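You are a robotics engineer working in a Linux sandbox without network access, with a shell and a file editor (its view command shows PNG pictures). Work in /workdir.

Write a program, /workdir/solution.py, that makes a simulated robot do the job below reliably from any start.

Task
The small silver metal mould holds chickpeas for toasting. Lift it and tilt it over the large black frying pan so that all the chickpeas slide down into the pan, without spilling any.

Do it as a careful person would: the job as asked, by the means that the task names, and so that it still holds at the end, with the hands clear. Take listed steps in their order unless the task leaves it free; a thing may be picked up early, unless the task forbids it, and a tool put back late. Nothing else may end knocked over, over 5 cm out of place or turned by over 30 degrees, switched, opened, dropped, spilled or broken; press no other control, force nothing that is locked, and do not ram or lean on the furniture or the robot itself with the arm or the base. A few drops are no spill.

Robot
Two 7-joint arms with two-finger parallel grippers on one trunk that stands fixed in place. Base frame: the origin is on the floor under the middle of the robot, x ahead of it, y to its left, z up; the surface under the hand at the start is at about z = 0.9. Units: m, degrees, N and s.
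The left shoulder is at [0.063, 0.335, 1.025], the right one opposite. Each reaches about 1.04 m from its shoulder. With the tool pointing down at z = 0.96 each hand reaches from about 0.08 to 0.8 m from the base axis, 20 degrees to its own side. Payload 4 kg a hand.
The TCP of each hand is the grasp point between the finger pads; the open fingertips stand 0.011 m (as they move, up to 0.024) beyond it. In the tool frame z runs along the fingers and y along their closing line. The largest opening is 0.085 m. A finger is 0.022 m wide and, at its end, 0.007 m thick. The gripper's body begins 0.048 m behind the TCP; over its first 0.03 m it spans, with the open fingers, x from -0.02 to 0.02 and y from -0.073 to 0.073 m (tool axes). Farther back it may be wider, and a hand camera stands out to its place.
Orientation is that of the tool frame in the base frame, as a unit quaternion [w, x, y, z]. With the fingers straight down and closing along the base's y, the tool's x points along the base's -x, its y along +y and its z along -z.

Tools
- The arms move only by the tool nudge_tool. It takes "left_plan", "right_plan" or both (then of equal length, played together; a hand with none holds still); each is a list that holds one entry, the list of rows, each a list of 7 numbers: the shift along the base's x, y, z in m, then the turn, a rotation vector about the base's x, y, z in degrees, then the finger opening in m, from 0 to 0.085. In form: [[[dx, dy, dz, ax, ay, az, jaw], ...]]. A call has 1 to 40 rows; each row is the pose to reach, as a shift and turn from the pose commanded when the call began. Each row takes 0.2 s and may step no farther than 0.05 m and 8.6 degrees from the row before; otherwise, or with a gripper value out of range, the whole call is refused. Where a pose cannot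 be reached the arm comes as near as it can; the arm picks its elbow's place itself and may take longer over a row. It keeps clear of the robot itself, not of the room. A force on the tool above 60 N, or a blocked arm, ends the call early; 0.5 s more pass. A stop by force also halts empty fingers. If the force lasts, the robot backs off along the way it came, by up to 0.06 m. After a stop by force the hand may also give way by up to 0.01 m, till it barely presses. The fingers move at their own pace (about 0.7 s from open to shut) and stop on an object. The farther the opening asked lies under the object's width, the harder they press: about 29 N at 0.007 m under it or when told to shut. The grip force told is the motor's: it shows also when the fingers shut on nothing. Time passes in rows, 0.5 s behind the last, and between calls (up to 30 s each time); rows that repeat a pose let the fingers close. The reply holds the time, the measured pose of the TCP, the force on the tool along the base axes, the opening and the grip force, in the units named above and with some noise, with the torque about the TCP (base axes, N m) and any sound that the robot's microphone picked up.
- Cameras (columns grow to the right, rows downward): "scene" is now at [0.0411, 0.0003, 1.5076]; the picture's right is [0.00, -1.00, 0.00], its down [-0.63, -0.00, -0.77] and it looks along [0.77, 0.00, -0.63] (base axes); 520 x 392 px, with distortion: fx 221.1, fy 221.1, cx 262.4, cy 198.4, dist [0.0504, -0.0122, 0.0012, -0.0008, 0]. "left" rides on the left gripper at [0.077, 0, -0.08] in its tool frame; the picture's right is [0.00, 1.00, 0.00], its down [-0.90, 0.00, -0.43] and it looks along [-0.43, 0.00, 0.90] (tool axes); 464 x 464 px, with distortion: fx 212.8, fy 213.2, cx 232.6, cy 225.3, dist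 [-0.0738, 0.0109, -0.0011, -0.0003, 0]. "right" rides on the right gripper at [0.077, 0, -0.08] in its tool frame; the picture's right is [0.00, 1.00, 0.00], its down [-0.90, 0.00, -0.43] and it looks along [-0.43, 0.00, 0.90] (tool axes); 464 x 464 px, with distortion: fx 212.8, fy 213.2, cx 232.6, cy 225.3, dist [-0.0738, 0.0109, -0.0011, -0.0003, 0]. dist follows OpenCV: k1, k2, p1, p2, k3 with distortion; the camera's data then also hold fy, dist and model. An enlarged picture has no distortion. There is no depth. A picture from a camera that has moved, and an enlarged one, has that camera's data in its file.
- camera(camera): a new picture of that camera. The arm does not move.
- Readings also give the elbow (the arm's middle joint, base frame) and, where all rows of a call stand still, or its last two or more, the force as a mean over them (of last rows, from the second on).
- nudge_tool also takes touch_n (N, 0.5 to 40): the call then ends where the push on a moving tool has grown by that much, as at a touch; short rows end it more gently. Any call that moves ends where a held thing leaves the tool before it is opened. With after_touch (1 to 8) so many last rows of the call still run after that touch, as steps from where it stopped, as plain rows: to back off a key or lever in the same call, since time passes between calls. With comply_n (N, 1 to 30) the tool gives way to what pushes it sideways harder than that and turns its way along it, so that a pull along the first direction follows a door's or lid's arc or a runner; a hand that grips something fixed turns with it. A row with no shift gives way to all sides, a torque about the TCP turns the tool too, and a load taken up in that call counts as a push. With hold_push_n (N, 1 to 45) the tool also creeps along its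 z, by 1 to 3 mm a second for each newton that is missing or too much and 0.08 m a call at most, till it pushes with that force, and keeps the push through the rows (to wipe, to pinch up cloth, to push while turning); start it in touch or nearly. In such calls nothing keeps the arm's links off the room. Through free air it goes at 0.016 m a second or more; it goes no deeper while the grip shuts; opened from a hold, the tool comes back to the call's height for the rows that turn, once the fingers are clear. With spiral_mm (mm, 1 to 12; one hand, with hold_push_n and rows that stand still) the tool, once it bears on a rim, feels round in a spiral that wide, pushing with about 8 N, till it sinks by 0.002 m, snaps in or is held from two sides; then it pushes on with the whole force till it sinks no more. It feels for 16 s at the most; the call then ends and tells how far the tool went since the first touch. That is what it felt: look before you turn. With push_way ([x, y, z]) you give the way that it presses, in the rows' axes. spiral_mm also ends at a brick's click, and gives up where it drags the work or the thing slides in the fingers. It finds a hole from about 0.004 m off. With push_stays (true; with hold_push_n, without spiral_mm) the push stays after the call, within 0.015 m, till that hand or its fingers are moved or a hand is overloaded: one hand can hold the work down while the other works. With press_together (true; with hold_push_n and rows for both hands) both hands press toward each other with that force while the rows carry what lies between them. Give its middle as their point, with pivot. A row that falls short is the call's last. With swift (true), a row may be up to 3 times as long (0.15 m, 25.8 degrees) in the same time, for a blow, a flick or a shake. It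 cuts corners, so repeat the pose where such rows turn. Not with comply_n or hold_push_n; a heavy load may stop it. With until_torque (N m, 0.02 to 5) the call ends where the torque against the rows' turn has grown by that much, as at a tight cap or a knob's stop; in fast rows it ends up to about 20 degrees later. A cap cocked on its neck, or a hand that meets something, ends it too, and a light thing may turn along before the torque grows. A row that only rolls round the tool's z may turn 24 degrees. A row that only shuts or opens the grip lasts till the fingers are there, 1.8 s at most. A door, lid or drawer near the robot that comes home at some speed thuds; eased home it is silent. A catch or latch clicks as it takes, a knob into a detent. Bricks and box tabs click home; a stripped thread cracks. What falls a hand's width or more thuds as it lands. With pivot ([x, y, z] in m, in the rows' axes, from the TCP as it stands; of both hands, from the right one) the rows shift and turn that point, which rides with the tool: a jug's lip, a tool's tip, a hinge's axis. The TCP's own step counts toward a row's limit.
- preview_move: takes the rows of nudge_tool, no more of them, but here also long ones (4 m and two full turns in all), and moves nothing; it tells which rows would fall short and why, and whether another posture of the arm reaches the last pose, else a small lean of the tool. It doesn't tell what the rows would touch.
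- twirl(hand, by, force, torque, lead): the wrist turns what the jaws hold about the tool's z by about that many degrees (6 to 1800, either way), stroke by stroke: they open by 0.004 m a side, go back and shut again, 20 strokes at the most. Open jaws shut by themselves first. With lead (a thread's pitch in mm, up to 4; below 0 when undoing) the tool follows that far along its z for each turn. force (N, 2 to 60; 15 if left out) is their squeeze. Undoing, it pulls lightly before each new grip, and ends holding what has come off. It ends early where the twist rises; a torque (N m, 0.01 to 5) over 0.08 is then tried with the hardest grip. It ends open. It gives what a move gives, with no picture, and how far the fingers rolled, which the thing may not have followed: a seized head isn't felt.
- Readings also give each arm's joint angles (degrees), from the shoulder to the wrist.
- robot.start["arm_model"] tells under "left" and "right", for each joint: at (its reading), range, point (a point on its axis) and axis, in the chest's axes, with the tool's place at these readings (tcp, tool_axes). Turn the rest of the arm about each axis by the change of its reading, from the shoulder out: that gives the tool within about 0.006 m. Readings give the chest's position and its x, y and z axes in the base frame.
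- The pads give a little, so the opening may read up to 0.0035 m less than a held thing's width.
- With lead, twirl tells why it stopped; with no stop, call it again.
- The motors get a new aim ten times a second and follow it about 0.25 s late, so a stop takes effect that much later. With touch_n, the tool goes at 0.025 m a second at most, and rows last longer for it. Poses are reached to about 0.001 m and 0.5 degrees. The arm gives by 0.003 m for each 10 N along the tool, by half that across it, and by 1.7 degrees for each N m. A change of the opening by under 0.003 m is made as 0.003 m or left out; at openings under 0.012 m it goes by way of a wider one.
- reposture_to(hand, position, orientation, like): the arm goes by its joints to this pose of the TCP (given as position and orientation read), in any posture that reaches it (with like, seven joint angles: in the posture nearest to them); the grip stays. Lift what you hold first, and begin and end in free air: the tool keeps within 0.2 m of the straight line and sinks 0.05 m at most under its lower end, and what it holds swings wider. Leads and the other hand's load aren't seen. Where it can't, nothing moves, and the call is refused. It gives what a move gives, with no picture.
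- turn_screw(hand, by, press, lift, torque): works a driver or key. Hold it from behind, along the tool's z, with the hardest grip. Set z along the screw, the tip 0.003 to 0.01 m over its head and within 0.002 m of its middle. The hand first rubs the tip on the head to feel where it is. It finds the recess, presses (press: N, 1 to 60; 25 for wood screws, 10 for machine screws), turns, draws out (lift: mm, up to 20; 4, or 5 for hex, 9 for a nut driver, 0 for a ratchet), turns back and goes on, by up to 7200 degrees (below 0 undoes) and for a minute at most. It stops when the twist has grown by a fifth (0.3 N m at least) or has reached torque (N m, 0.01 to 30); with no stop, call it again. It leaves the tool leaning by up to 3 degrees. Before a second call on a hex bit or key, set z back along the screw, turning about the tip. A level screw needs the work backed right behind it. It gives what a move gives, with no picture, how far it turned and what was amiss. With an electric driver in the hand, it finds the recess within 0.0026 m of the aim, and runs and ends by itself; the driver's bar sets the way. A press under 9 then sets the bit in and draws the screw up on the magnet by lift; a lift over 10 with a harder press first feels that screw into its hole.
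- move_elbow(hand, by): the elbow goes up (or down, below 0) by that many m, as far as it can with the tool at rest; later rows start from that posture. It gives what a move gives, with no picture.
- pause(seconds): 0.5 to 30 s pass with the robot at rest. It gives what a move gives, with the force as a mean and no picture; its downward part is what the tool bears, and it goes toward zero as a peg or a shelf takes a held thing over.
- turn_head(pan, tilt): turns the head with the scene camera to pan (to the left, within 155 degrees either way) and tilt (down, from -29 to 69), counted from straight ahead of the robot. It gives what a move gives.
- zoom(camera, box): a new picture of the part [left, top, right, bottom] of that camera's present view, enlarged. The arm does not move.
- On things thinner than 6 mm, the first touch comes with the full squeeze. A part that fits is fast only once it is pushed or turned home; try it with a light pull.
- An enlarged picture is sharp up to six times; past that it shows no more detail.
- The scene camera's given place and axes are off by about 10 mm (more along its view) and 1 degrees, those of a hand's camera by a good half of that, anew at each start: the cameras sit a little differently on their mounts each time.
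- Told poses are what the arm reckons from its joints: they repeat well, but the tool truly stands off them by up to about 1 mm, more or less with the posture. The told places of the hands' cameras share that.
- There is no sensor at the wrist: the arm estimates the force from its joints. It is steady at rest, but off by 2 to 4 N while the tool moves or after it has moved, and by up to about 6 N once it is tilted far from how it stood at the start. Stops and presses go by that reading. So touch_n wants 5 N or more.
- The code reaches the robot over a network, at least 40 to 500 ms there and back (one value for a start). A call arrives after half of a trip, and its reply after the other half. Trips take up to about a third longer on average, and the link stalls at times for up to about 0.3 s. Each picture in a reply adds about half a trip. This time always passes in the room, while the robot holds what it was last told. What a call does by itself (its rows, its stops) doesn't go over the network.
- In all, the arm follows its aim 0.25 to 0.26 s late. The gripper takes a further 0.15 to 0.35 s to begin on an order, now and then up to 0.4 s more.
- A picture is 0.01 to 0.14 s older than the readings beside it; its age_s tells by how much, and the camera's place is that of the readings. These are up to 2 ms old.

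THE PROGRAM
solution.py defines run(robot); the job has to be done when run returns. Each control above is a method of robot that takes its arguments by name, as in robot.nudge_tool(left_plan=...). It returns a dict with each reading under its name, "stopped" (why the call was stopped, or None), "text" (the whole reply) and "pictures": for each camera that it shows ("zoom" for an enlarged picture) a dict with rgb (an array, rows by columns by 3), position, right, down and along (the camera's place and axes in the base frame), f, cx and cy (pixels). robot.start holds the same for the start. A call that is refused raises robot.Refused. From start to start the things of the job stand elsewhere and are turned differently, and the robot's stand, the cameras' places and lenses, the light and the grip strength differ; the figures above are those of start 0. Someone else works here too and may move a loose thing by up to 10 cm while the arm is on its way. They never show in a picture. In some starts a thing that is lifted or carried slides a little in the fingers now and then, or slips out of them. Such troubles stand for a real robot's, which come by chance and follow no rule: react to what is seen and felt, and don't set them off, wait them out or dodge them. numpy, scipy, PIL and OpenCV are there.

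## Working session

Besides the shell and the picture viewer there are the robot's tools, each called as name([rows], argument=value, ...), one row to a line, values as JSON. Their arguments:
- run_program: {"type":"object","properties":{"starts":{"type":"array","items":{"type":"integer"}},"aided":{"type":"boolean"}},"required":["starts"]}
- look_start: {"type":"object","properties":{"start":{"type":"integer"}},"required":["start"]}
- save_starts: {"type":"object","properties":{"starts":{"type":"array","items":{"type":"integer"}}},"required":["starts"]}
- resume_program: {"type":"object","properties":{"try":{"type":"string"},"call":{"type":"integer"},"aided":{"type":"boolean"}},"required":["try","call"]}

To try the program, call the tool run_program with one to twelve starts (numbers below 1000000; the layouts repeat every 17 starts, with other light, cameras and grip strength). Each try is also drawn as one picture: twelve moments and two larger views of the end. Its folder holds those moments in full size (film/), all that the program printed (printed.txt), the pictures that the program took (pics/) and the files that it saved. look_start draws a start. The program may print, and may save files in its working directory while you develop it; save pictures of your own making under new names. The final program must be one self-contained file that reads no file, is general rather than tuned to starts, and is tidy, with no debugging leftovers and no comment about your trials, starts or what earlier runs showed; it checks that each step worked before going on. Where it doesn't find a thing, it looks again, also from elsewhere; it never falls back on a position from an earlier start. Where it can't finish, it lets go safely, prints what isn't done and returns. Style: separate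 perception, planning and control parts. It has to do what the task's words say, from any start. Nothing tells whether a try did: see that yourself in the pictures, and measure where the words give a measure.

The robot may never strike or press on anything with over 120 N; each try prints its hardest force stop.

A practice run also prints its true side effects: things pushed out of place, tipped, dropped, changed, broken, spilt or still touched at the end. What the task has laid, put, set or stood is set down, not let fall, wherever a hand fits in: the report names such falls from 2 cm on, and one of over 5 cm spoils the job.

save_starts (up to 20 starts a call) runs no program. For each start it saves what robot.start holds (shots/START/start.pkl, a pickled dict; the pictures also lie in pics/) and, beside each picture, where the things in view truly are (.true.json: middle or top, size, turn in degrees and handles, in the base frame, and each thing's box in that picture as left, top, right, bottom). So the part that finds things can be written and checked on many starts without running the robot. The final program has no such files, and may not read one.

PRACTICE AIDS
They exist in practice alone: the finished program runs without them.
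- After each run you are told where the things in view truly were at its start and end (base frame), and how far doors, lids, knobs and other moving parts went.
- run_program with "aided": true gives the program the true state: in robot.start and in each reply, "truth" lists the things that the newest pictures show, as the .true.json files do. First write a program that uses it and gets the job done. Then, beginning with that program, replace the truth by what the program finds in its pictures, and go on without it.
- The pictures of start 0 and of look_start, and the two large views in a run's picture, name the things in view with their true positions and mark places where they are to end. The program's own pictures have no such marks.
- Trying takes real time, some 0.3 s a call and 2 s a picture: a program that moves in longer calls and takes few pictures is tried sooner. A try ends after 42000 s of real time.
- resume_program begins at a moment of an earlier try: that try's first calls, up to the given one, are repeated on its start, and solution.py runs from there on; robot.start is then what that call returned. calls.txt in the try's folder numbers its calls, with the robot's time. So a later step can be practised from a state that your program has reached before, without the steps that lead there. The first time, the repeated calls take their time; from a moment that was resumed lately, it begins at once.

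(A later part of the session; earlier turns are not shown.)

run_program(starts=[2,5,11,20,22,31,33,35,36,40,8,12], aided=true)

```text
start 2: the program ran to its end; ended at 166 s after 105 calls; force stops 0; side effects: none; picture: runs/025_start2/film.png
truly, at the start (base frame, m): flan mould middle [0.526, 0.39, 0.924], turned -162.0 degrees; large frying pan middle [0.787, -0.283, 0.951], turned -98.0 degrees; oven function knob middle [0.362, -0.223, 0.8], turned to 0.0 degrees (shut 0.0, open 180.0); dishwasher delay button middle [0.338, 0.176, 0.783], slid to -0.0 (shut 0.0, open 0.002); dishwasher half load button middle [0.338, 0.139, 0.783], slid to -0.0 (shut 0.0, open 0.002); oven temperature knob middle [0.362, -0.293, 0.8], turned to 0.0 degrees (shut 0.0, open 275.0)
truly, at the end (base frame, m): flan mould middle [0.723, -0.168, 0.941], turned -134.0 degrees; large frying pan middle [0.787, -0.283, 0.951], turned -98.0 degrees; sponge middle [0.41, -0.75, 0.916]; saucepan middle [0.551, -0.402, 0.967], turned 75.0 degrees; front right ring knob middle [0.362, -0.58, 0.8], turned to 0.0 degrees (shut 0.0, open 240.0); back right ring knob middle [0.362, -0.511, 0.8], turned to 0.0 degrees (shut 0.0, open 240.0); microwave door middle [0.528, -0.934, 1.051], turned to 0.0 degrees (shut 0.0, open 100.0); back left ring knob middle [0.362, -0.442, 0.8], turned to 0.0 degrees (shut 0.0, open 240.0); hood light button middle [0.65, -0.521, 1.506], slid to -0.0 (shut 0.0, open 0.002)
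truly, parts that move: oven function knob turns from 0 (shut) to 180 (open) degrees: 0 at the start, 0 to 0 on the way, 0 at the end; dishwasher delay button slides from 0 (shut) to 2 (open) mm: -0 at the start, -0 to -0 on the way, -0 at the end; dishwasher half load button slides from 0 (shut) to 2 (open) mm: -0 at the start, -0 to -0 on the way, -0 at the end; oven temperature knob turns from 0 (shut) to 275 (open) degrees: 0 at the start, 0 to 0 on the way, 0 at the end; front right ring knob turns from 0 (shut) to 240 (open) degrees: 0 at the start, 0 to 0 on the way, 0 at the end; back right ring knob turns from 0 (shut) to 240 (open) degrees: 0 at the start, 0 to 0 on the way, 0 at the end; microwave door turns from 0 (shut) to 100 (open) degrees: 0 at the start, 0 to 0 on the way, 0 at the end; back left ring knob turns from 0 (shut) to 240 (open) degrees: 0 at the start, 0 to 0 on the way, 0 at the end
debug held 0.87 10.01
Setback: the hand's camera does not see the pan where it was expected.
Setback: the hand's camera does not see the pan where it was expected.
Setback: the hand's camera does not see the pan where it was expected.
Setback: the hand's camera does not see the pan where it was expected.
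debug held 0.28 2.59
Some chickpeas are still in the mould.
debug held 0.28 0.34
Some chickpeas are still in the mould.
Setback: the mould is not between the fingers.
Could not go on: the mould is not to be seen standing on the counter.
Not done: the chickpeas have not all been poured.
Not done: the mould has not been seen standing in its place again.

start 5: the program ran to its end; ended at 92 s after 48 calls; force stops 0; side effects: none; picture: runs/025_start5/film.png
truly, at the start (base frame, m): flan mould middle [0.497, 0.347, 0.924], turned 130.0 degrees; large frying pan middle [0.787, -0.283, 0.951], turned -98.0 degrees; oven function knob middle [0.362, -0.223, 0.8], turned to 0.0 degrees (shut 0.0, open 180.0); dishwasher start button middle [0.338, 0.041, 0.783], slid to -0.0 (shut 0.0, open 0.002); oven temperature knob middle [0.362, -0.293, 0.8], turned to 0.0 degrees (shut 0.0, open 275.0)
truly, at the end (base frame, m): flan mould middle [0.497, 0.346, 0.924], turned 116.0 degrees; large frying pan middle [0.787, -0.283, 0.951], turned -98.0 degrees; sponge middle [0.41, -0.75, 0.916]; saucepan middle [0.551, -0.402, 0.967], turned 75.0 degrees; tongs arm middle [0.826, 0.439, 0.996], turned to 0.2 degrees (shut 0.0, open 18.0); dishwasher quick button middle [0.338, 0.373, 0.783], slid to -0.0 (shut 0.0, open 0.002); dishwasher intensive button middle [0.338, 0.405, 0.783], slid to -0.0 (shut 0.0, open 0.002); kitchen tongs middle [0.854, 0.432, 1.02], turned 167.0 degrees; front right ring knob middle [0.362, -0.58, 0.8], turned to 0.0 degrees (shut 0.0, open 240.0); dishwasher auto button middle [0.338, 0.437, 0.783], slid to -0.0 (shut 0.0, open 0.002); microwave door middle [0.528, -0.934, 1.051], turned to 0.0 degrees (shut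 0.0, open 100.0); back right ring knob middle [0.362, -0.511, 0.8], turned to 0.0 degrees (shut 0.0, open 240.0); dishwasher eco button middle [0.338, 0.469, 0.783], slid to -0.0 (shut 0.0, open 0.002); nylon scraper middle [0.841, 0.509, 1.011], turned 73.0 degrees; dishwasher delay button middle [0.338, 0.176, 0.783], slid to -0.0 (shut 0.0, open 0.002); wooden fork middle [0.852, 0.526, 1.029], turned 88.0 degrees
truly, parts that move: oven function knob turns from 0 (shut) to 180 (open) degrees: 0 at the start, 0 to 0 on the way, 0 at the end; dishwasher start button slides from 0 (shut) to 2 (open) mm: -0 at the start, -0 to -0 on the way, -0 at the end; oven temperature knob turns from 0 (shut) to 275 (open) degrees: 0 at the start, 0 to 0 on the way, 0 at the end; front right ring knob turns from 0 (shut) to 240 (open) degrees: 0 at the start, 0 to 0 on the way, 0 at the end; microwave door turns from 0 (shut) to 100 (open) degrees: 0 at the start, 0 to 0 on the way, 0 at the end; back right ring knob turns from 0 (shut) to 240 (open) degrees: 0 at the start, 0 to 0 on the way, 0 at the end; back left ring knob turns from 0 (shut) to 240 (open) degrees: 0 at the start, 0 to 0 on the way, 0 at the end; tongs arm turns from 0 (shut) to 18 (open) degrees: 0.2 at the start, 0.2 to 0.2 on the way, 0.2 at the end
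debug held 0.85 9.78
debug held 0.71 0.00
debug 19.4 0.08
The mould is empty and the chickpeas lie in the pan.

start 11: the program ran to its end; ended at 127 s after 60 calls; force stops 0; side effects: none; picture: runs/025_start11/film.png
truly, at the start (base frame, m): flan mould middle [0.61, 0.135, 0.924], turned 4.0 degrees; large frying pan middle [0.787, -0.283, 0.951], turned -98.0 degrees; saucepan middle [0.551, -0.402, 0.967], turned 75.0 degrees; oven function knob middle [0.362, -0.223, 0.8], turned to 0.0 degrees (shut 0.0, open 180.0)
truly, at the end (base frame, m): flan mould middle [0.61, 0.133, 0.924], turned 12.0 degrees; large frying pan middle [0.787, -0.283, 0.951], turned -98.0 degrees; tongs arm middle [0.826, 0.439, 0.996], turned to 0.2 degrees (shut 0.0, open 18.0); dishwasher quick button middle [0.338, 0.373, 0.783], slid to -0.0 (shut 0.0, open 0.002); sponge middle [0.41, -0.75, 0.916]; dishwasher intensive button middle [0.338, 0.405, 0.783], slid to -0.0 (shut 0.0, open 0.002); saucepan middle [0.551, -0.402, 0.967], turned 75.0 degrees; kitchen tongs middle [0.854, 0.432, 1.02], turned 167.0 degrees; dishwasher auto button middle [0.338, 0.437, 0.783], slid to -0.0 (shut 0.0, open 0.002); dishwasher eco button middle [0.338, 0.469, 0.783], slid to -0.0 (shut 0.0, open 0.002); nylon scraper middle [0.841, 0.509, 1.011], turned 73.0 degrees; dishwasher delay button middle [0.338, 0.176, 0.783], slid to -0.0 (shut 0.0, open 0.002); wooden fork middle [0.852, 0.526, 1.029], turned 88.0 degrees; dishwasher power button middle [0.338, 0.513, 0.783], slid to -0.0 (shut 0.0, open 0.002); nylon serving spoon middle [0.89, 0.457, 1.044], turned -53.0 degrees; dishwasher half load button middle [0.338, 0.139, 0.783], slid to -0.0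 (shut 0.0, open 0.002)
truly, parts that move: oven function knob turns from 0 (shut) to 180 (open) degrees: 0 at the start, 0 to 0 on the way, 0 at the end; front right ring knob turns from 0 (shut) to 240 (open) degrees: 0 at the start, 0 to 0 on the way, 0 at the end; back right ring knob turns from 0 (shut) to 240 (open) degrees: 0 at the start, 0 to 0 on the way, 0 at the end; tongs arm turns from 0 (shut) to 18 (open) degrees: 0.2 at the start, 0.2 to 0.2 on the way, 0.2 at the end; dishwasher quick button slides from 0 (shut) to 2 (open) mm: -0 at the start, -0 to -0 on the way, -0 at the end; dishwasher intensive button slides from 0 (shut) to 2 (open) mm: -0 at the start, -0 to -0 on the way, -0 at the end; dishwasher auto button slides from 0 (shut) to 2 (open) mm: -0 at the start, -0 to -0 on the way, -0 at the end; dishwasher eco button slides from 0 (shut) to 2 (open) mm: -0 at the start, -0 to -0 on the way, -0 at the end
debug held 0.60 7.78
debug held 0.47 1.79
Some chickpeas are still in the mould.
debug held 0.47 1.89
Some chickpeas are still in the mould.
debug held 0.32 0.00
debug 21.0 0.35
The mould is empty and the chickpeas lie in the pan.

start 20: the program ran to its end; ended at 118 s after 53 calls; force stops 0; side effects: none; picture: runs/025_start20/film.png
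truly, at the start (base frame, m): flan mould middle [0.44, 0.217, 0.924], turned -99.0 degrees; large frying pan middle [0.837, -0.283, 0.951], turned -98.0 degrees; oven function knob middle [0.412, -0.223, 0.8], turned to 0.0 degrees (shut 0.0, open 180.0); dishwasher half load button middle [0.388, 0.139, 0.783], slid to -0.0 (shut 0.0, open 0.002); dishwasher delay button middle [0.388, 0.176, 0.783], slid to -0.0 (shut 0.0, open 0.002); dishwasher start button middle [0.388, 0.041, 0.783], slid to -0.0 (shut 0.0, open 0.002); oven temperature knob middle [0.412, -0.293, 0.8], turned to 0.0 degrees (shut 0.0, open 275.0)
truly, at the end (base frame, m): flan mould middle [0.439, 0.222, 0.924], turned -84.0 degrees; large frying pan middle [0.837, -0.283, 0.951], turned -98.0 degrees; sponge middle [0.46, -0.75, 0.916]; dishwasher quick button middle [0.388, 0.373, 0.783], slid to -0.0 (shut 0.0, open 0.002); dishwasher intensive button middle [0.388, 0.405, 0.783], slid to -0.0 (shut 0.0, open 0.002); dishwasher auto button middle [0.388, 0.437, 0.783], slid to -0.0 (shut 0.0, open 0.002); dishwasher eco button middle [0.388, 0.469, 0.783], slid to -0.0 (shut 0.0, open 0.002); saucepan middle [0.601, -0.402, 0.967], turned 75.0 degrees; dishwasher delay button middle [0.388, 0.176, 0.783], slid to -0.0 (shut 0.0, open 0.002); front right ring knob middle [0.412, -0.58, 0.8], turned to 0.0 degrees (shut 0.0, open 240.0); dishwasher power button middle [0.388, 0.513, 0.783], slid to -0.0 (shut 0.0, open 0.002); back right ring knob middle [0.412, -0.511, 0.8], turned to 0.0 degrees (shut 0.0, open 240.0); dishwasher half load button middle [0.388, 0.139, 0.783], slid to -0.0 (shut 0.0, open 0.002); tongs arm middle [0.876, 0.439, 0.996], turned to 0.2 degrees (shut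 0.0, open 18.0); back left ring knob middle [0.412, -0.442, 0.8], turned to 0.0 degrees (shut 0.0, open 240.0)
truly, parts that move: oven function knob turns from 0 (shut) to 180 (open) degrees: 0 at the start, 0 to 0 on the way, 0 at the end; dishwasher half load button slides from 0 (shut) to 2 (open) mm: -0 at the start, -0 to -0 on the way, -0 at the end; dishwasher delay button slides from 0 (shut) to 2 (open) mm: -0 at the start, -0 to -0 on the way, -0 at the end; dishwasher start button slides from 0 (shut) to 2 (open) mm: -0 at the start, -0 to -0 on the way, -0 at the end; oven temperature knob turns from 0 (shut) to 275 (open) degrees: 0 at the start, 0 to 0 on the way, 0 at the end; front right ring knob turns from 0 (shut) to 240 (open) degrees: 0 at the start, 0 to 0 on the way, 0 at the end; back right ring knob turns from 0 (shut) to 240 (open) degrees: 0 at the start, 0 to 0 on the way, 0 at the end; back left ring knob turns from 0 (shut) to 240 (open) degrees: 0 at the start, 0 to 0 on the way, 0 at the end
debug held 0.55 6.11
debug held 0.71 0.00
debug 21.5 0.00
The mould is empty and the chickpeas lie in the pan.

start 22: the program ran to its end; ended at 149 s after 72 calls; force stops 0; side effects: none; picture: runs/025_start22/film.png
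truly, at the start (base frame, m): flan mould middle [0.497, 0.347, 0.924], turned 130.0 degrees; large frying pan middle [0.787, -0.283, 0.951], turned -98.0 degrees; oven function knob middle [0.362, -0.223, 0.8], turned to 0.0 degrees (shut 0.0, open 180.0); dishwasher delay button middle [0.338, 0.176, 0.783], slid to -0.0 (shut 0.0, open 0.002); dishwasher half load button middle [0.338, 0.139, 0.783], slid to -0.0 (shut 0.0, open 0.002); oven temperature knob middle [0.362, -0.293, 0.8], turned to 0.0 degrees (shut 0.0, open 275.0); saucepan middle [0.551, -0.402, 0.967], turned 75.0 degrees; dishwasher start button middle [0.338, 0.041, 0.783], slid to -0.0 (shut 0.0, open 0.002)
truly, at the end (base frame, m): flan mould middle [0.496, 0.351, 0.924], turned 119.0 degrees; large frying pan middle [0.787, -0.283, 0.951], turned -98.0 degrees; sponge middle [0.41, -0.75, 0.916]; saucepan middle [0.551, -0.402, 0.967], turned 75.0 degrees; tongs arm middle [0.826, 0.439, 0.996], turned to 0.2 degrees (shut 0.0, open 18.0); dishwasher quick button middle [0.338, 0.373, 0.783], slid to -0.0 (shut 0.0, open 0.002); dishwasher intensive button middle [0.338, 0.405, 0.783], slid to -0.0 (shut 0.0, open 0.002); kitchen tongs middle [0.854, 0.432, 1.02], turned 167.0 degrees; dishwasher auto button middle [0.338, 0.437, 0.783], slid to -0.0 (shut 0.0, open 0.002); front right ring knob middle [0.362, -0.58, 0.8], turned to 0.0 degrees (shut 0.0, open 240.0); back right ring knob middle [0.362, -0.511, 0.8], turned to 0.0 degrees (shut 0.0, open 240.0); dishwasher eco button middle [0.338, 0.469, 0.783], slid to -0.0 (shut 0.0, open 0.002); nylon scraper middle [0.841, 0.509, 1.011], turned 73.0 degrees; dishwasher delay button middle [0.338, 0.176, 0.783], slid to -0.0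 (shut 0.0, open 0.002); back left ring knob middle [0.362, -0.442, 0.8], turned to 0.0 degrees (shut 0.0, open 240.0); wooden fork middle [0.852, 0.526, 1.029], turned 88.0 degrees
truly, parts that move: oven function knob turns from 0 (shut) to 180 (open) degrees: 0 at the start, 0 to 0 on the way, 0 at the end; dishwasher delay button slides from 0 (shut) to 2 (open) mm: -0 at the start, -0 to -0 on the way, -0 at the end; dishwasher half load button slides from 0 (shut) to 2 (open) mm: -0 at the start, -0 to -0 on the way, -0 at the end; oven temperature knob turns from 0 (shut) to 275 (open) degrees: 0 at the start, 0 to 0 on the way, 0 at the end; dishwasher start button slides from 0 (shut) to 2 (open) mm: -0 at the start, -0 to -0 on the way, -0 at the end; front right ring knob turns from 0 (shut) to 240 (open) degrees: 0 at the start, 0 to 0 on the way, 0 at the end; back right ring knob turns from 0 (shut) to 240 (open) degrees: 0 at the start, 0 to 0 on the way, 0 at the end; back left ring knob turns from 0 (shut) to 240 (open) degrees: 0 at the start, 0 to 0 on the way, 0 at the end
debug held 0.91 8.66
debug held 0.46 0.27
Some chickpeas are still in the mould.
debug held 0.38 0.29
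Some chickpeas are still in the mould.
debug held 0.34 0.14
debug 15.8 0.00
The mould is empty and the chickpeas lie in the pan.

start 31: the program ran to its end; ended at 232 s after 114 calls; force stops 0; side effects: none; picture: runs/025_start31/film.png
truly, at the start (base frame, m): flan mould middle [0.646, 0.161, 0.924], turned -115.0 degrees; large frying pan middle [0.837, -0.333, 0.951], turned -98.0 degrees; oven function knob middle [0.412, -0.273, 0.8], turned to 0.0 degrees (shut 0.0, open 180.0); oven temperature knob middle [0.412, -0.343, 0.8], turned to 0.0 degrees (shut 0.0, open 275.0)
truly, at the end (base frame, m): flan mould middle [0.641, 0.16, 0.924], turned -105.0 degrees; large frying pan middle [0.837, -0.333, 0.951], turned -98.0 degrees; dishwasher quick button middle [0.388, 0.323, 0.783], slid to -0.0 (shut 0.0, open 0.002); dishwasher intensive button middle [0.388, 0.355, 0.783], slid to -0.0 (shut 0.0, open 0.002); dishwasher auto button middle [0.388, 0.387, 0.783], slid to -0.0 (shut 0.0, open 0.002); dishwasher eco button middle [0.388, 0.419, 0.783], slid to -0.0 (shut 0.0, open 0.002); dishwasher power button middle [0.388, 0.463, 0.783], slid to -0.0 (shut 0.0, open 0.002); saucepan middle [0.601, -0.452, 0.967], turned 75.0 degrees; tongs arm middle [0.876, 0.389, 0.996], turned to 0.2 degrees (shut 0.0, open 18.0); back right ring knob middle [0.412, -0.561, 0.8], turned to 0.0 degrees (shut 0.0, open 240.0); sponge middle [0.46, -0.8, 0.916]; back left ring knob middle [0.412, -0.492, 0.8], turned to 0.0 degrees (shut 0.0, open 240.0); dishwasher delay button middle [0.388, 0.126, 0.783], slid to -0.0 (shut 0.0, open 0.002); front right ring knob middle [0.412, -0.63, 0.8], turned to 0.0 degrees (shut 0.0,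 open 240.0); kitchen tongs middle [0.904, 0.382, 1.02], turned 167.0 degrees; front left ring knob middle [0.412, -0.423, 0.8], turned to 0.0 degrees (shut 0.0, open 240.0)
truly, parts that move: oven function knob turns from 0 (shut) to 180 (open) degrees: 0 at the start, 0 to 0 on the way, 0 at the end; oven temperature knob turns from 0 (shut) to 275 (open) degrees: 0 at the start, 0 to 0 on the way, 0 at the end; back right ring knob turns from 0 (shut) to 240 (open) degrees: 0 at the start, 0 to 0 on the way, 0 at the end; back left ring knob turns from 0 (shut) to 240 (open) degrees: 0 at the start, 0 to 0 on the way, 0 at the end; front right ring knob turns from 0 (shut) to 240 (open) degrees: 0 at the start, 0 to 0 on the way, 0 at the end; front left ring knob turns from 0 (shut) to 240 (open) degrees: 0 at the start, 0 to 0 on the way, 0 at the end; dishwasher quick button slides from 0 (shut) to 2 (open) mm: -0 at the start, -0 to -0 on the way, -0 at the end; dishwasher intensive button slides from 0 (shut) to 2 (open) mm: -0 at the start, -0 to -0 on the way, -0 at the end
Setback: the left arm falls short of its pose.
Setback while backing off: the left arm falls short of its pose.
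Setback: the left arm falls short of its pose.
Setback while backing off: the left arm falls short of its pose.
Setback: the left arm was stopped: stopped in row 8 (left hand): the force on the tool changed by as much as was asked; the commanded pose now lies on the row's line, as far along as the tool got.
debug held 0.89 10.13
debug held 0.63 0.00
debug 20.2 0.00
The mould is empty and the chickpeas lie in the pan.

start 33: the program ran to its end; ended at 184 s after 105 calls; force stops 0; side effects: none; picture: runs/025_start33/film.png
truly, at the start (base frame, m): flan mould middle [0.659, 0.317, 0.924], turned -168.0 degrees; large frying pan middle [0.837, -0.283, 0.951], turned -98.0 degrees; oven function knob middle [0.412, -0.223, 0.8], turned to 0.0 degrees (shut 0.0, open 180.0); dishwasher power button middle [0.388, 0.513, 0.783], slid to -0.0 (shut 0.0, open 0.002); oven temperature knob middle [0.412, -0.293, 0.8], turned to 0.0 degrees (shut 0.0, open 275.0)
truly, at the end (base frame, m): flan mould middle [0.659, 0.319, 0.924], turned -151.0 degrees; large frying pan middle [0.837, -0.283, 0.951], turned -98.0 degrees; sponge middle [0.46, -0.75, 0.916]; dishwasher quick button middle [0.388, 0.373, 0.783], slid to -0.0 (shut 0.0, open 0.002); dishwasher intensive button middle [0.388, 0.405, 0.783], slid to -0.0 (shut 0.0, open 0.002); dishwasher auto button middle [0.388, 0.437, 0.783], slid to -0.0 (shut 0.0, open 0.002); dishwasher eco button middle [0.388, 0.469, 0.783], slid to -0.0 (shut 0.0, open 0.002); saucepan middle [0.601, -0.402, 0.967], turned 75.0 degrees; dishwasher delay button middle [0.388, 0.176, 0.783], slid to -0.0 (shut 0.0, open 0.002); front right ring knob middle [0.412, -0.58, 0.8], turned to 0.0 degrees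 (shut 0.0, open 240.0); dishwasher power button middle [0.388, 0.513, 0.783], slid to -0.0 (shut 0.0, open 0.002); back right ring knob middle [0.412, -0.511, 0.8], turned to 0.0 degrees (shut 0.0, open 240.0); dishwasher half load button middle [0.388, 0.139, 0.783], slid to -0.0 (shut 0.0, open 0.002); tongs arm middle [0.876, 0.439, 0.996], turned to 0.2 degrees (shut 0.0, open 18.0); back left ring knob middle [0.412, -0.442, 0.8], turned to 0.0 degrees (shut 0.0, open 240.0)
truly, parts that move: oven function knob turns from 0 (shut) to 180 (open) degrees: 0 at the start, 0 to 0 on the way, 0 at the end; dishwasher power button slides from 0 (shut) to 2 (open) mm: -0 at the start, -0 to -0 on the way, -0 at the end; oven temperature knob turns from 0 (shut) to 275 (open) degrees: 0 at the start, 0 to 0 on the way, 0 at the end; front right ring knob turns from 0 (shut) to 240 (open) degrees: 0 at the start, 0 to 0 on the way, 0 at the end; back right ring knob turns from 0 (shut) to 240 (open) degrees: 0 at the start, 0 to 0 on the way, 0 at the end; back left ring knob turns from 0 (shut) to 240 (open) degrees: 0 at the start, 0 to 0 on the way, 0 at the end; dishwasher eco button slides from 0 (shut) to 2 (open) mm: -0 at the start, -0 to -0 on the way, -0 at the end; dishwasher quick button slides from 0 (shut) to 2 (open) mm: -0 at the start, -0 to -0 on the way, -0 at the end
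debug held 0.81 9.70
Setback: the pictures of the pan do not agree.
Setback: the hand's camera does not see the pan where it was expected.
Setback: the hand's camera does not see the pan where it was expected.
Setback: the hand's camera does not see the pan where it was expected.
Setback: the hand's camera does not see the pan where it was expected.
Setback: the hand's camera does not see the pan where it was expected.
Setback: the hand's camera does not see the pan where it was expected.
Setback: the hand's camera does not see the pan where it was expected.
Could not go on: there were too many setbacks.
Not done: the chickpeas have not all been poured.

start 35: the program ran to its end; ended at 121 s after 60 calls; force stops 0; side effects: none; picture: runs/025_start35/film.png
truly, at the start (base frame, m): flan mould middle [0.481, 0.423, 0.924], turned 116.0 degrees; large frying pan middle [0.787, -0.233, 0.951], turned -98.0 degrees; oven function knob middle [0.362, -0.173, 0.8], turned to 0.0 degrees (shut 0.0, open 180.0); dishwasher delay button middle [0.338, 0.226, 0.783], slid to -0.0 (shut 0.0, open 0.002); dishwasher half load button middle [0.338, 0.189, 0.783], slid to -0.0 (shut 0.0, open 0.002); dishwasher quick button middle [0.338, 0.423, 0.783], slid to -0.0 (shut 0.0, open 0.002); dishwasher start button middle [0.338, 0.091, 0.783], slid to -0.0 (shut 0.0, open 0.002)
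truly, at the end (base frame, m): flan mould middle [0.48, 0.426, 0.924], turned 126.0 degrees; large frying pan middle [0.787, -0.233, 0.951], turned -98.0 degrees; sponge middle [0.41, -0.7, 0.916]; microwave door middle [0.528, -0.884, 1.051], turned to 0.0 degrees (shut 0.0, open 100.0); saucepan middle [0.551, -0.352, 0.967], turned 75.0 degrees; dishwasher quick button middle [0.338, 0.423, 0.783], slid to -0.0 (shut 0.0, open 0.002); tongs arm middle [0.826, 0.489, 0.996], turned to 0.2 degrees (shut 0.0, open 18.0); dishwasher delay button middle [0.338, 0.226, 0.783], slid to -0.0 (shut 0.0, open 0.002); dishwasher intensive button middle [0.338, 0.455, 0.783], slid to -0.0 (shut 0.0, open 0.002); front right ring knob middle [0.362, -0.53, 0.8], turned to 0.0 degrees (shut 0.0, open 240.0); kitchen tongs middle [0.854, 0.482, 1.02], turned 167.0 degrees; dishwasher half load button middle [0.338, 0.189, 0.783], slid to -0.0 (shut 0.0, open 0.002); dishwasher auto button middle [0.338, 0.487, 0.783], slid to -0.0 (shut 0.0, open 0.002); dishwasher eco button middle [0.338, 0.519, 0.783], slid to -0.0 (shut 0.0, open 0.002); back right ring knob middle [0.362, -0.461, 0.8], turned to 0.0 degrees (shut 0.0, open 240.0); hood light button middle [0.65, -0.471, 1.506], slid to -0.0 (shut 0.0, open 0.002)
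truly, parts that move: oven function knob turns from 0 (shut) to 180 (open) degrees: 0 at the start, 0 to 0 on the way, 0 at the end; dishwasher delay button slides from 0 (shut) to 2 (open) mm: -0 at the start, -0 to -0 on the way, -0 at the end; dishwasher half load button slides from 0 (shut) to 2 (open) mm: -0 at the start, -0 to -0 on the way, -0 at the end; dishwasher quick button slides from 0 (shut) to 2 (open) mm: -0 at the start, -0 to -0 on the way, -0 at the end; dishwasher start button slides from 0 (shut) to 2 (open) mm: -0 at the start, -0 to -0 on the way, -0 at the end; microwave door turns from 0 (shut) to 100 (open) degrees: 0 at the start, 0 to 0 on the way, 0 at the end; front right ring knob turns from 0 (shut) to 240 (open) degrees: 0 at the start, 0 to 0 on the way, 0 at the end; back right ring knob turns from 0 (shut) to 240 (open) degrees: 0 at the start, 0 to 0 on the way, 0 at the end
debug held 0.91 11.61
debug held 0.77 0.00
debug 23.2 0.00
The mould is empty and the chickpeas lie in the pan.

start 36: the program ran to its end; ended at 116 s after 60 calls; force stops 0; side effects: none; picture: runs/025_start36/film.png
truly, at the start (base frame, m): flan mould middle [0.526, 0.39, 0.924], turned -162.0 degrees; large frying pan middle [0.787, -0.283, 0.951], turned -98.0 degrees; oven function knob middle [0.362, -0.223, 0.8], turned to 0.0 degrees (shut 0.0, open 180.0); dishwasher delay button middle [0.338, 0.176, 0.783], slid to -0.0 (shut 0.0, open 0.002); dishwasher half load button middle [0.338, 0.139, 0.783], slid to -0.0 (shut 0.0, open 0.002); oven temperature knob middle [0.362, -0.293, 0.8], turned to 0.0 degrees (shut 0.0, open 275.0); dishwasher start button middle [0.338, 0.041, 0.783], slid to -0.0 (shut 0.0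, open 0.002)
truly, at the end (base frame, m): flan mould middle [0.534, 0.383, 0.924], turned -158.0 degrees; large frying pan middle [0.787, -0.283, 0.951], turned -98.0 degrees; sponge middle [0.41, -0.75, 0.916]; saucepan middle [0.551, -0.402, 0.967], turned 75.0 degrees; tongs arm middle [0.826, 0.439, 0.996], turned to 0.2 degrees (shut 0.0, open 18.0); dishwasher quick button middle [0.338, 0.373, 0.783], slid to -0.0 (shut 0.0, open 0.002); kitchen tongs middle [0.854, 0.432, 1.02], turned 167.0 degrees; dishwasher intensive button middle [0.338, 0.405, 0.783], slid to -0.0 (shut 0.0, open 0.002); front right ring knob middle [0.362, -0.58, 0.8], turned to 0.0 degrees (shut 0.0, open 240.0); dishwasher auto button middle [0.338, 0.437, 0.783], slid to -0.0 (shut 0.0, open 0.002); back right ring knob middle [0.362, -0.511, 0.8], turned to 0.0 degrees (shut 0.0, open 240.0); microwave door middle [0.528, -0.934, 1.051], turned to 0.0 degrees (shut 0.0, open 100.0); dishwasher eco button middle [0.338, 0.469, 0.783], slid to -0.0 (shut 0.0, open 0.002); nylon scraper middle [0.841, 0.509, 1.011], turned 73.0 degrees; dishwasher delay button middle [0.338, 0.176, 0.783], slid to -0.0 (shut 0.0, open 0.002); wooden fork middle [0.852, 0.526, 1.029], turned 88.0 degrees
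truly, parts that move: oven function knob turns from 0 (shut) to 180 (open) degrees: 0 at the start, 0 to 0 on the way, 0 at the end; dishwasher delay button slides from 0 (shut) to 2 (open) mm: -0 at the start, -0 to -0 on the way, -0 at the end; dishwasher half load button slides from 0 (shut) to 2 (open) mm: -0 at the start, -0 to -0 on the way, -0 at the end; oven temperature knob turns from 0 (shut) to 275 (open) degrees: 0 at the start, 0 to 0 on the way, 0 at the end; dishwasher start button slides from 0 (shut) to 2 (open) mm: -0 at the start, -0 to -0 on the way, -0 at the end; front right ring knob turns from 0 (shut) to 240 (open) degrees: 0 at the start, 0 to 0 on the way, 0 at the end; back right ring knob turns from 0 (shut) to 240 (open) degrees: 0 at the start, 0 to 0 on the way, 0 at the end; microwave door turns from 0 (shut) to 100 (open) degrees: 0 at the start, 0 to 0 on the way, 0 at the end
debug held 0.89 9.38
debug held 0.76 0.00
debug 19.9 0.61
The mould is empty and the chickpeas lie in the pan.

start 40: the program ran to its end; ended at 214 s after 114 calls; force stops 0; side effects: none; picture: runs/025_start40/film.png
truly, at the start (base frame, m): flan mould middle [0.579, 0.17, 0.924], turned 20.0 degrees; large frying pan middle [0.737, -0.283, 0.951], turned -98.0 degrees; oven function knob middle [0.312, -0.223, 0.8], turned to 0.0 degrees (shut 0.0, open 180.0); saucepan middle [0.501, -0.402, 0.967], turned 75.0 degrees; dishwasher half load button middle [0.288, 0.139, 0.783], slid to -0.0 (shut 0.0, open 0.002); dishwasher delay button middle [0.288, 0.176, 0.783], slid to -0.0 (shut 0.0, open 0.002); oven temperature knob middle [0.312, -0.293, 0.8], turned to 0.0 degrees (shut 0.0, open 275.0); dishwasher start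 button middle [0.288, 0.041, 0.783], slid to -0.0 (shut 0.0, open 0.002)
truly, at the end (base frame, m): flan mould middle [0.58, 0.17, 0.924], turned 57.0 degrees; large frying pan middle [0.737, -0.283, 0.951], turned -98.0 degrees; sponge middle [0.36, -0.75, 0.916]; saucepan middle [0.501, -0.402, 0.967], turned 75.0 degrees; tongs arm middle [0.776, 0.439, 0.996], turned to 0.2 degrees (shut 0.0, open 18.0); kitchen tongs middle [0.804, 0.432, 1.02], turned 167.0 degrees; nylon scraper middle [0.791, 0.509, 1.011], turned 73.0 degrees; nylon serving spoon middle [0.84, 0.457, 1.044], turned -53.0 degrees; wooden fork middle [0.802, 0.526, 1.029], turned 88.0 degrees; front right ring knob middle [0.312, -0.58, 0.8], turned to 0.0 degrees (shut 0.0, open 240.0); plastic cooking spoon middle [0.825, 0.537, 1.047], turned 101.0 degrees; back right ring knob middle [0.312, -0.511, 0.8], turned to 0.0 degrees (shut 0.0, open 240.0); salt jar middle [0.838, 0.367, 0.959], turned -90.0 degrees; wooden spatula middle [0.864, 0.47, 1.067], turned -27.0 degrees; utensil crock middle [0.815, 0.493, 0.97], turned -90.0 degrees; dishwasher quick button middle [0.288, 0.373, 0.783], slid to -0.0 (shut 0.0, open 0.002)
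truly, parts that move: oven function knob turns from 0 (shut) to 180 (open) degrees: 0 at the start, 0 to 0 on the way, 0 at the end; dishwasher half load button slides from 0 (shut) to 2 (open) mm: -0 at the start, -0 to -0 on the way, -0 at the end; dishwasher delay button slides from 0 (shut) to 2 (open) mm: -0 at the start, -0 to -0 on the way, -0 at the end; oven temperature knob turns from 0 (shut) to 275 (open) degrees: 0 at the start, 0 to 0 on the way, 0 at the end; dishwasher start button slides from 0 (shut) to 2 (open) mm: -0 at the start, -0 to -0 on the way, -0 at the end; microwave door turns from 0 (shut) to 100 (open) degrees: 0 at the start, 0 to 0 on the way, 0 at the end; dishwasher power button slides from 0 (shut) to 2 (open) mm: -0 at the start, -0 to -0 on the way, -0 at the end; dishwasher eco button slides from 0 (shut) to 2 (open) mm: -0 at the start, -0 to -0 on the way, -0 at the end
Setback: the left arm was stopped: stopped in row 9 (left hand): the force on the tool changed by as much as was asked; the commanded pose now lies on the row's line, as far along as the tool got.
Setback: the left arm was stopped: stopped in row 9 (left hand): the force on the tool changed by as much as was asked; the commanded pose now lies on the row's line, as far along as the tool got.
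Setback: the left arm was stopped: stopped in row 9 (left hand): the force on the tool changed by as much as was asked; the commanded pose now lies on the row's line, as far along as the tool got.
Setback: the left arm was stopped: stopped in row 9 (left hand): the force on the tool changed by as much as was asked; the commanded pose now lies on the row's line, as far along as the tool got.
Setback: the left arm was stopped: stopped in row 9 (left hand): the force on the tool changed by as much as was asked; the commanded pose now lies on the row's line, as far along as the tool got.
Setback: the left arm was stopped: stopped in row 9 (left hand): the force on the tool changed by as much as was asked; the commanded pose now lies on the row's line, as far along as the tool got.
Setback: the left arm was stopped: stopped in row 9 (left hand): the force on the tool changed by as much as was asked; the commanded pose now lies on the row's line, as far along as the tool got.
debug held 0.86 9.72
Setback: the hand's camera does not see the pan where it was expected.
Could not go on: there were too many setbacks.
Not done: the chickpeas have not all been poured.

start 8: the program ran to its end; ended at 90 s after 47 calls; force stops 0; side effects: none; picture: runs/025_start8/film.png
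truly, at the start (base frame, m): flan mould middle [0.33, 0.142, 0.924], turned -46.0 degrees; large frying pan middle [0.737, -0.233, 0.951], turned -98.0 degrees; saucepan middle [0.501, -0.352, 0.967], turned 75.0 degrees; oven function knob middle [0.312, -0.173, 0.8], turned to 0.0 degrees (shut 0.0, open 180.0); oven temperature knob middle [0.312, -0.243, 0.8], turned to 0.0 degrees (shut 0.0, open 275.0); dishwasher half load button middle [0.288, 0.189, 0.783], slid to -0.0 (shut 0.0, open 0.002); dishwasher delay button middle [0.288, 0.226, 0.783], slid to -0.0 (shut 0.0, open 0.002); front left ring knob middle [0.312, -0.323, 0.8], turned to 0.0 degrees (shut 0.0, open 240.0); dishwasher start button middle [0.288, 0.091, 0.783], slid to -0.0 (shut 0.0, open 0.002)
truly, at the end (base frame, m): flan mould middle [0.329, 0.143, 0.924], turned -50.0 degrees; large frying pan middle [0.737, -0.233, 0.951], turned -98.0 degrees; sponge middle [0.36, -0.7, 0.916]; tongs arm middle [0.776, 0.489, 0.996], turned to 0.2 degrees (shut 0.0, open 18.0); saucepan middle [0.501, -0.352, 0.967], turned 75.0 degrees; kitchen tongs middle [0.804, 0.482, 1.02], turned 167.0 degrees; nylon scraper middle [0.791, 0.56, 1.011], turned 73.0 degrees; nylon serving spoon middle [0.84, 0.507, 1.044], turned -53.0 degrees; front right ring knob middle [0.312, -0.53, 0.8], turned to 0.0 degrees (shut 0.0, open 240.0); microwave door middle [0.478, -0.884, 1.051], turned to 0.0 degrees (shut 0.0, open 100.0); tongs lock ring middle [0.877, 0.465, 1.156], slid to 0.0 (shut 0.0, open 0.006); back right ring knob middle [0.312, -0.461, 0.8], turned to 0.0 degrees (shut 0.0, open 240.0); wooden fork middle [0.802, 0.576, 1.029], turned 88.0 degrees; salt jar middle [0.838, 0.417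, 0.959], turned -90.0 degrees; dishwasher quick button middle [0.288, 0.423, 0.783], slid to -0.0 (shut 0.0, open 0.002); wooden spatula middle [0.864, 0.52, 1.067], turned -27.0 degrees
truly, parts that move: oven function knob turns from 0 (shut) to 180 (open) degrees: 0 at the start, 0 to 0 on the way, 0 at the end; oven temperature knob turns from 0 (shut) to 275 (open) degrees: 0 at the start, 0 to 0 on the way, 0 at the end; dishwasher half load button slides from 0 (shut) to 2 (open) mm: -0 at the start, -0 to -0 on the way, -0 at the end; dishwasher delay button slides from 0 (shut) to 2 (open) mm: -0 at the start, -0 to -0 on the way, -0 at the end; front left ring knob turns from 0 (shut) to 240 (open) degrees: 0 at the start, 0 to 0 on the way, 0 at the end; dishwasher start button slides from 0 (shut) to 2 (open) mm: -0 at the start, -0 to -0 on the way, -0 at the end; front right ring knob turns from 0 (shut) to 240 (open) degrees: 0 at the start, 0 to 0 on the way, 0 at the end; microwave door turns from 0 (shut) to 100 (open) degrees: 0 at the start, 0 to 0 on the way, 0 at the end
debug held 0.80 9.71
debug held 0.89 0.00
debug 18.7 0.00
The mould is empty and the chickpeas lie in the pan.

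start 12: the program ran to its end; ended at 95 s after 47 calls; force stops 0; side effects: none; picture: runs/025_start12/film.png
truly, at the start (base frame, m): flan mould middle [0.366, 0.209, 0.924], turned 148.0 degrees; large frying pan middle [0.787, -0.283, 0.951], turned -98.0 degrees; oven function knob middle [0.362, -0.223, 0.8], turned to 0.0 degrees (shut 0.0, open 180.0); dishwasher half load button middle [0.338, 0.139, 0.783], slid to -0.0 (shut 0.0, open 0.002); dishwasher delay button middle [0.338, 0.176, 0.783], slid to -0.0 (shut 0.0, open 0.002); dishwasher start button middle [0.338, 0.041, 0.783], slid to -0.0 (shut 0.0, open 0.002); oven temperature knob middle [0.362, -0.293, 0.8], turned to 0.0 degrees (shut 0.0, open 275.0)
truly, at the end (base frame, m): flan mould middle [0.364, 0.209, 0.924], turned 145.0 degrees; large frying pan middle [0.787, -0.283, 0.951], turned -98.0 degrees; sponge middle [0.41, -0.75, 0.916]; saucepan middle [0.551, -0.402, 0.967], turned 75.0 degrees; tongs arm middle [0.826, 0.439, 0.996], turned to 0.2 degrees (shut 0.0, open 18.0); dishwasher quick button middle [0.338, 0.373, 0.783], slid to -0.0 (shut 0.0, open 0.002); dishwasher intensive button middle [0.338, 0.405, 0.783], slid to -0.0 (shut 0.0, open 0.002); kitchen tongs middle [0.854, 0.432, 1.02], turned 167.0 degrees; front right ring knob middle [0.362, -0.58, 0.8], turned to 0.0 degrees (shut 0.0, open 240.0); dishwasher auto button middle [0.338, 0.437, 0.783], slid to -0.0 (shut 0.0, open 0.002); back right ring knob middle [0.362, -0.511, 0.8], turned to 0.0 degrees (shut 0.0, open 240.0); dishwasher eco button middle [0.338, 0.469, 0.783], slid to -0.0 (shut 0.0, open 0.002); microwave door middle [0.528, -0.934, 1.051], turned to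 0.0 degrees (shut 0.0, open 100.0); nylon scraper middle [0.841, 0.509, 1.011], turned 73.0 degrees; dishwasher delay button middle [0.338, 0.176, 0.783], slid to -0.0 (shut 0.0, open 0.002); wooden fork middle [0.852, 0.526, 1.029], turned 88.0 degrees
truly, parts that move: oven function knob turns from 0 (shut) to 180 (open) degrees: 0 at the start, 0 to 0 on the way, 0 at the end; dishwasher half load button slides from 0 (shut) to 2 (open) mm: -0 at the start, -0 to -0 on the way, -0 at the end; dishwasher delay button slides from 0 (shut) to 2 (open) mm: -0 at the start, -0 to -0 on the way, -0 at the end; dishwasher start button slides from 0 (shut) to 2 (open) mm: -0 at the start, -0 to -0 on the way, -0 at the end; oven temperature knob turns from 0 (shut) to 275 (open) degrees: 0 at the start, 0 to 0 on the way, 0 at the end; front right ring knob turns from 0 (shut) to 240 (open) degrees: 0 at the start, 0 to 0 on the way, 0 at the end; back right ring knob turns from 0 (shut) to 240 (open) degrees: 0 at the start, 0 to 0 on the way, 0 at the end; microwave door turns from 0 (shut) to 100 (open) degrees: 0 at the start, 0 to 0 on the way, 0 at the end
debug held 0.81 10.35
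debug held 0.88 0.00
debug 22.3 0.00
The mould is empty and the chickpeas lie in the pan.
```

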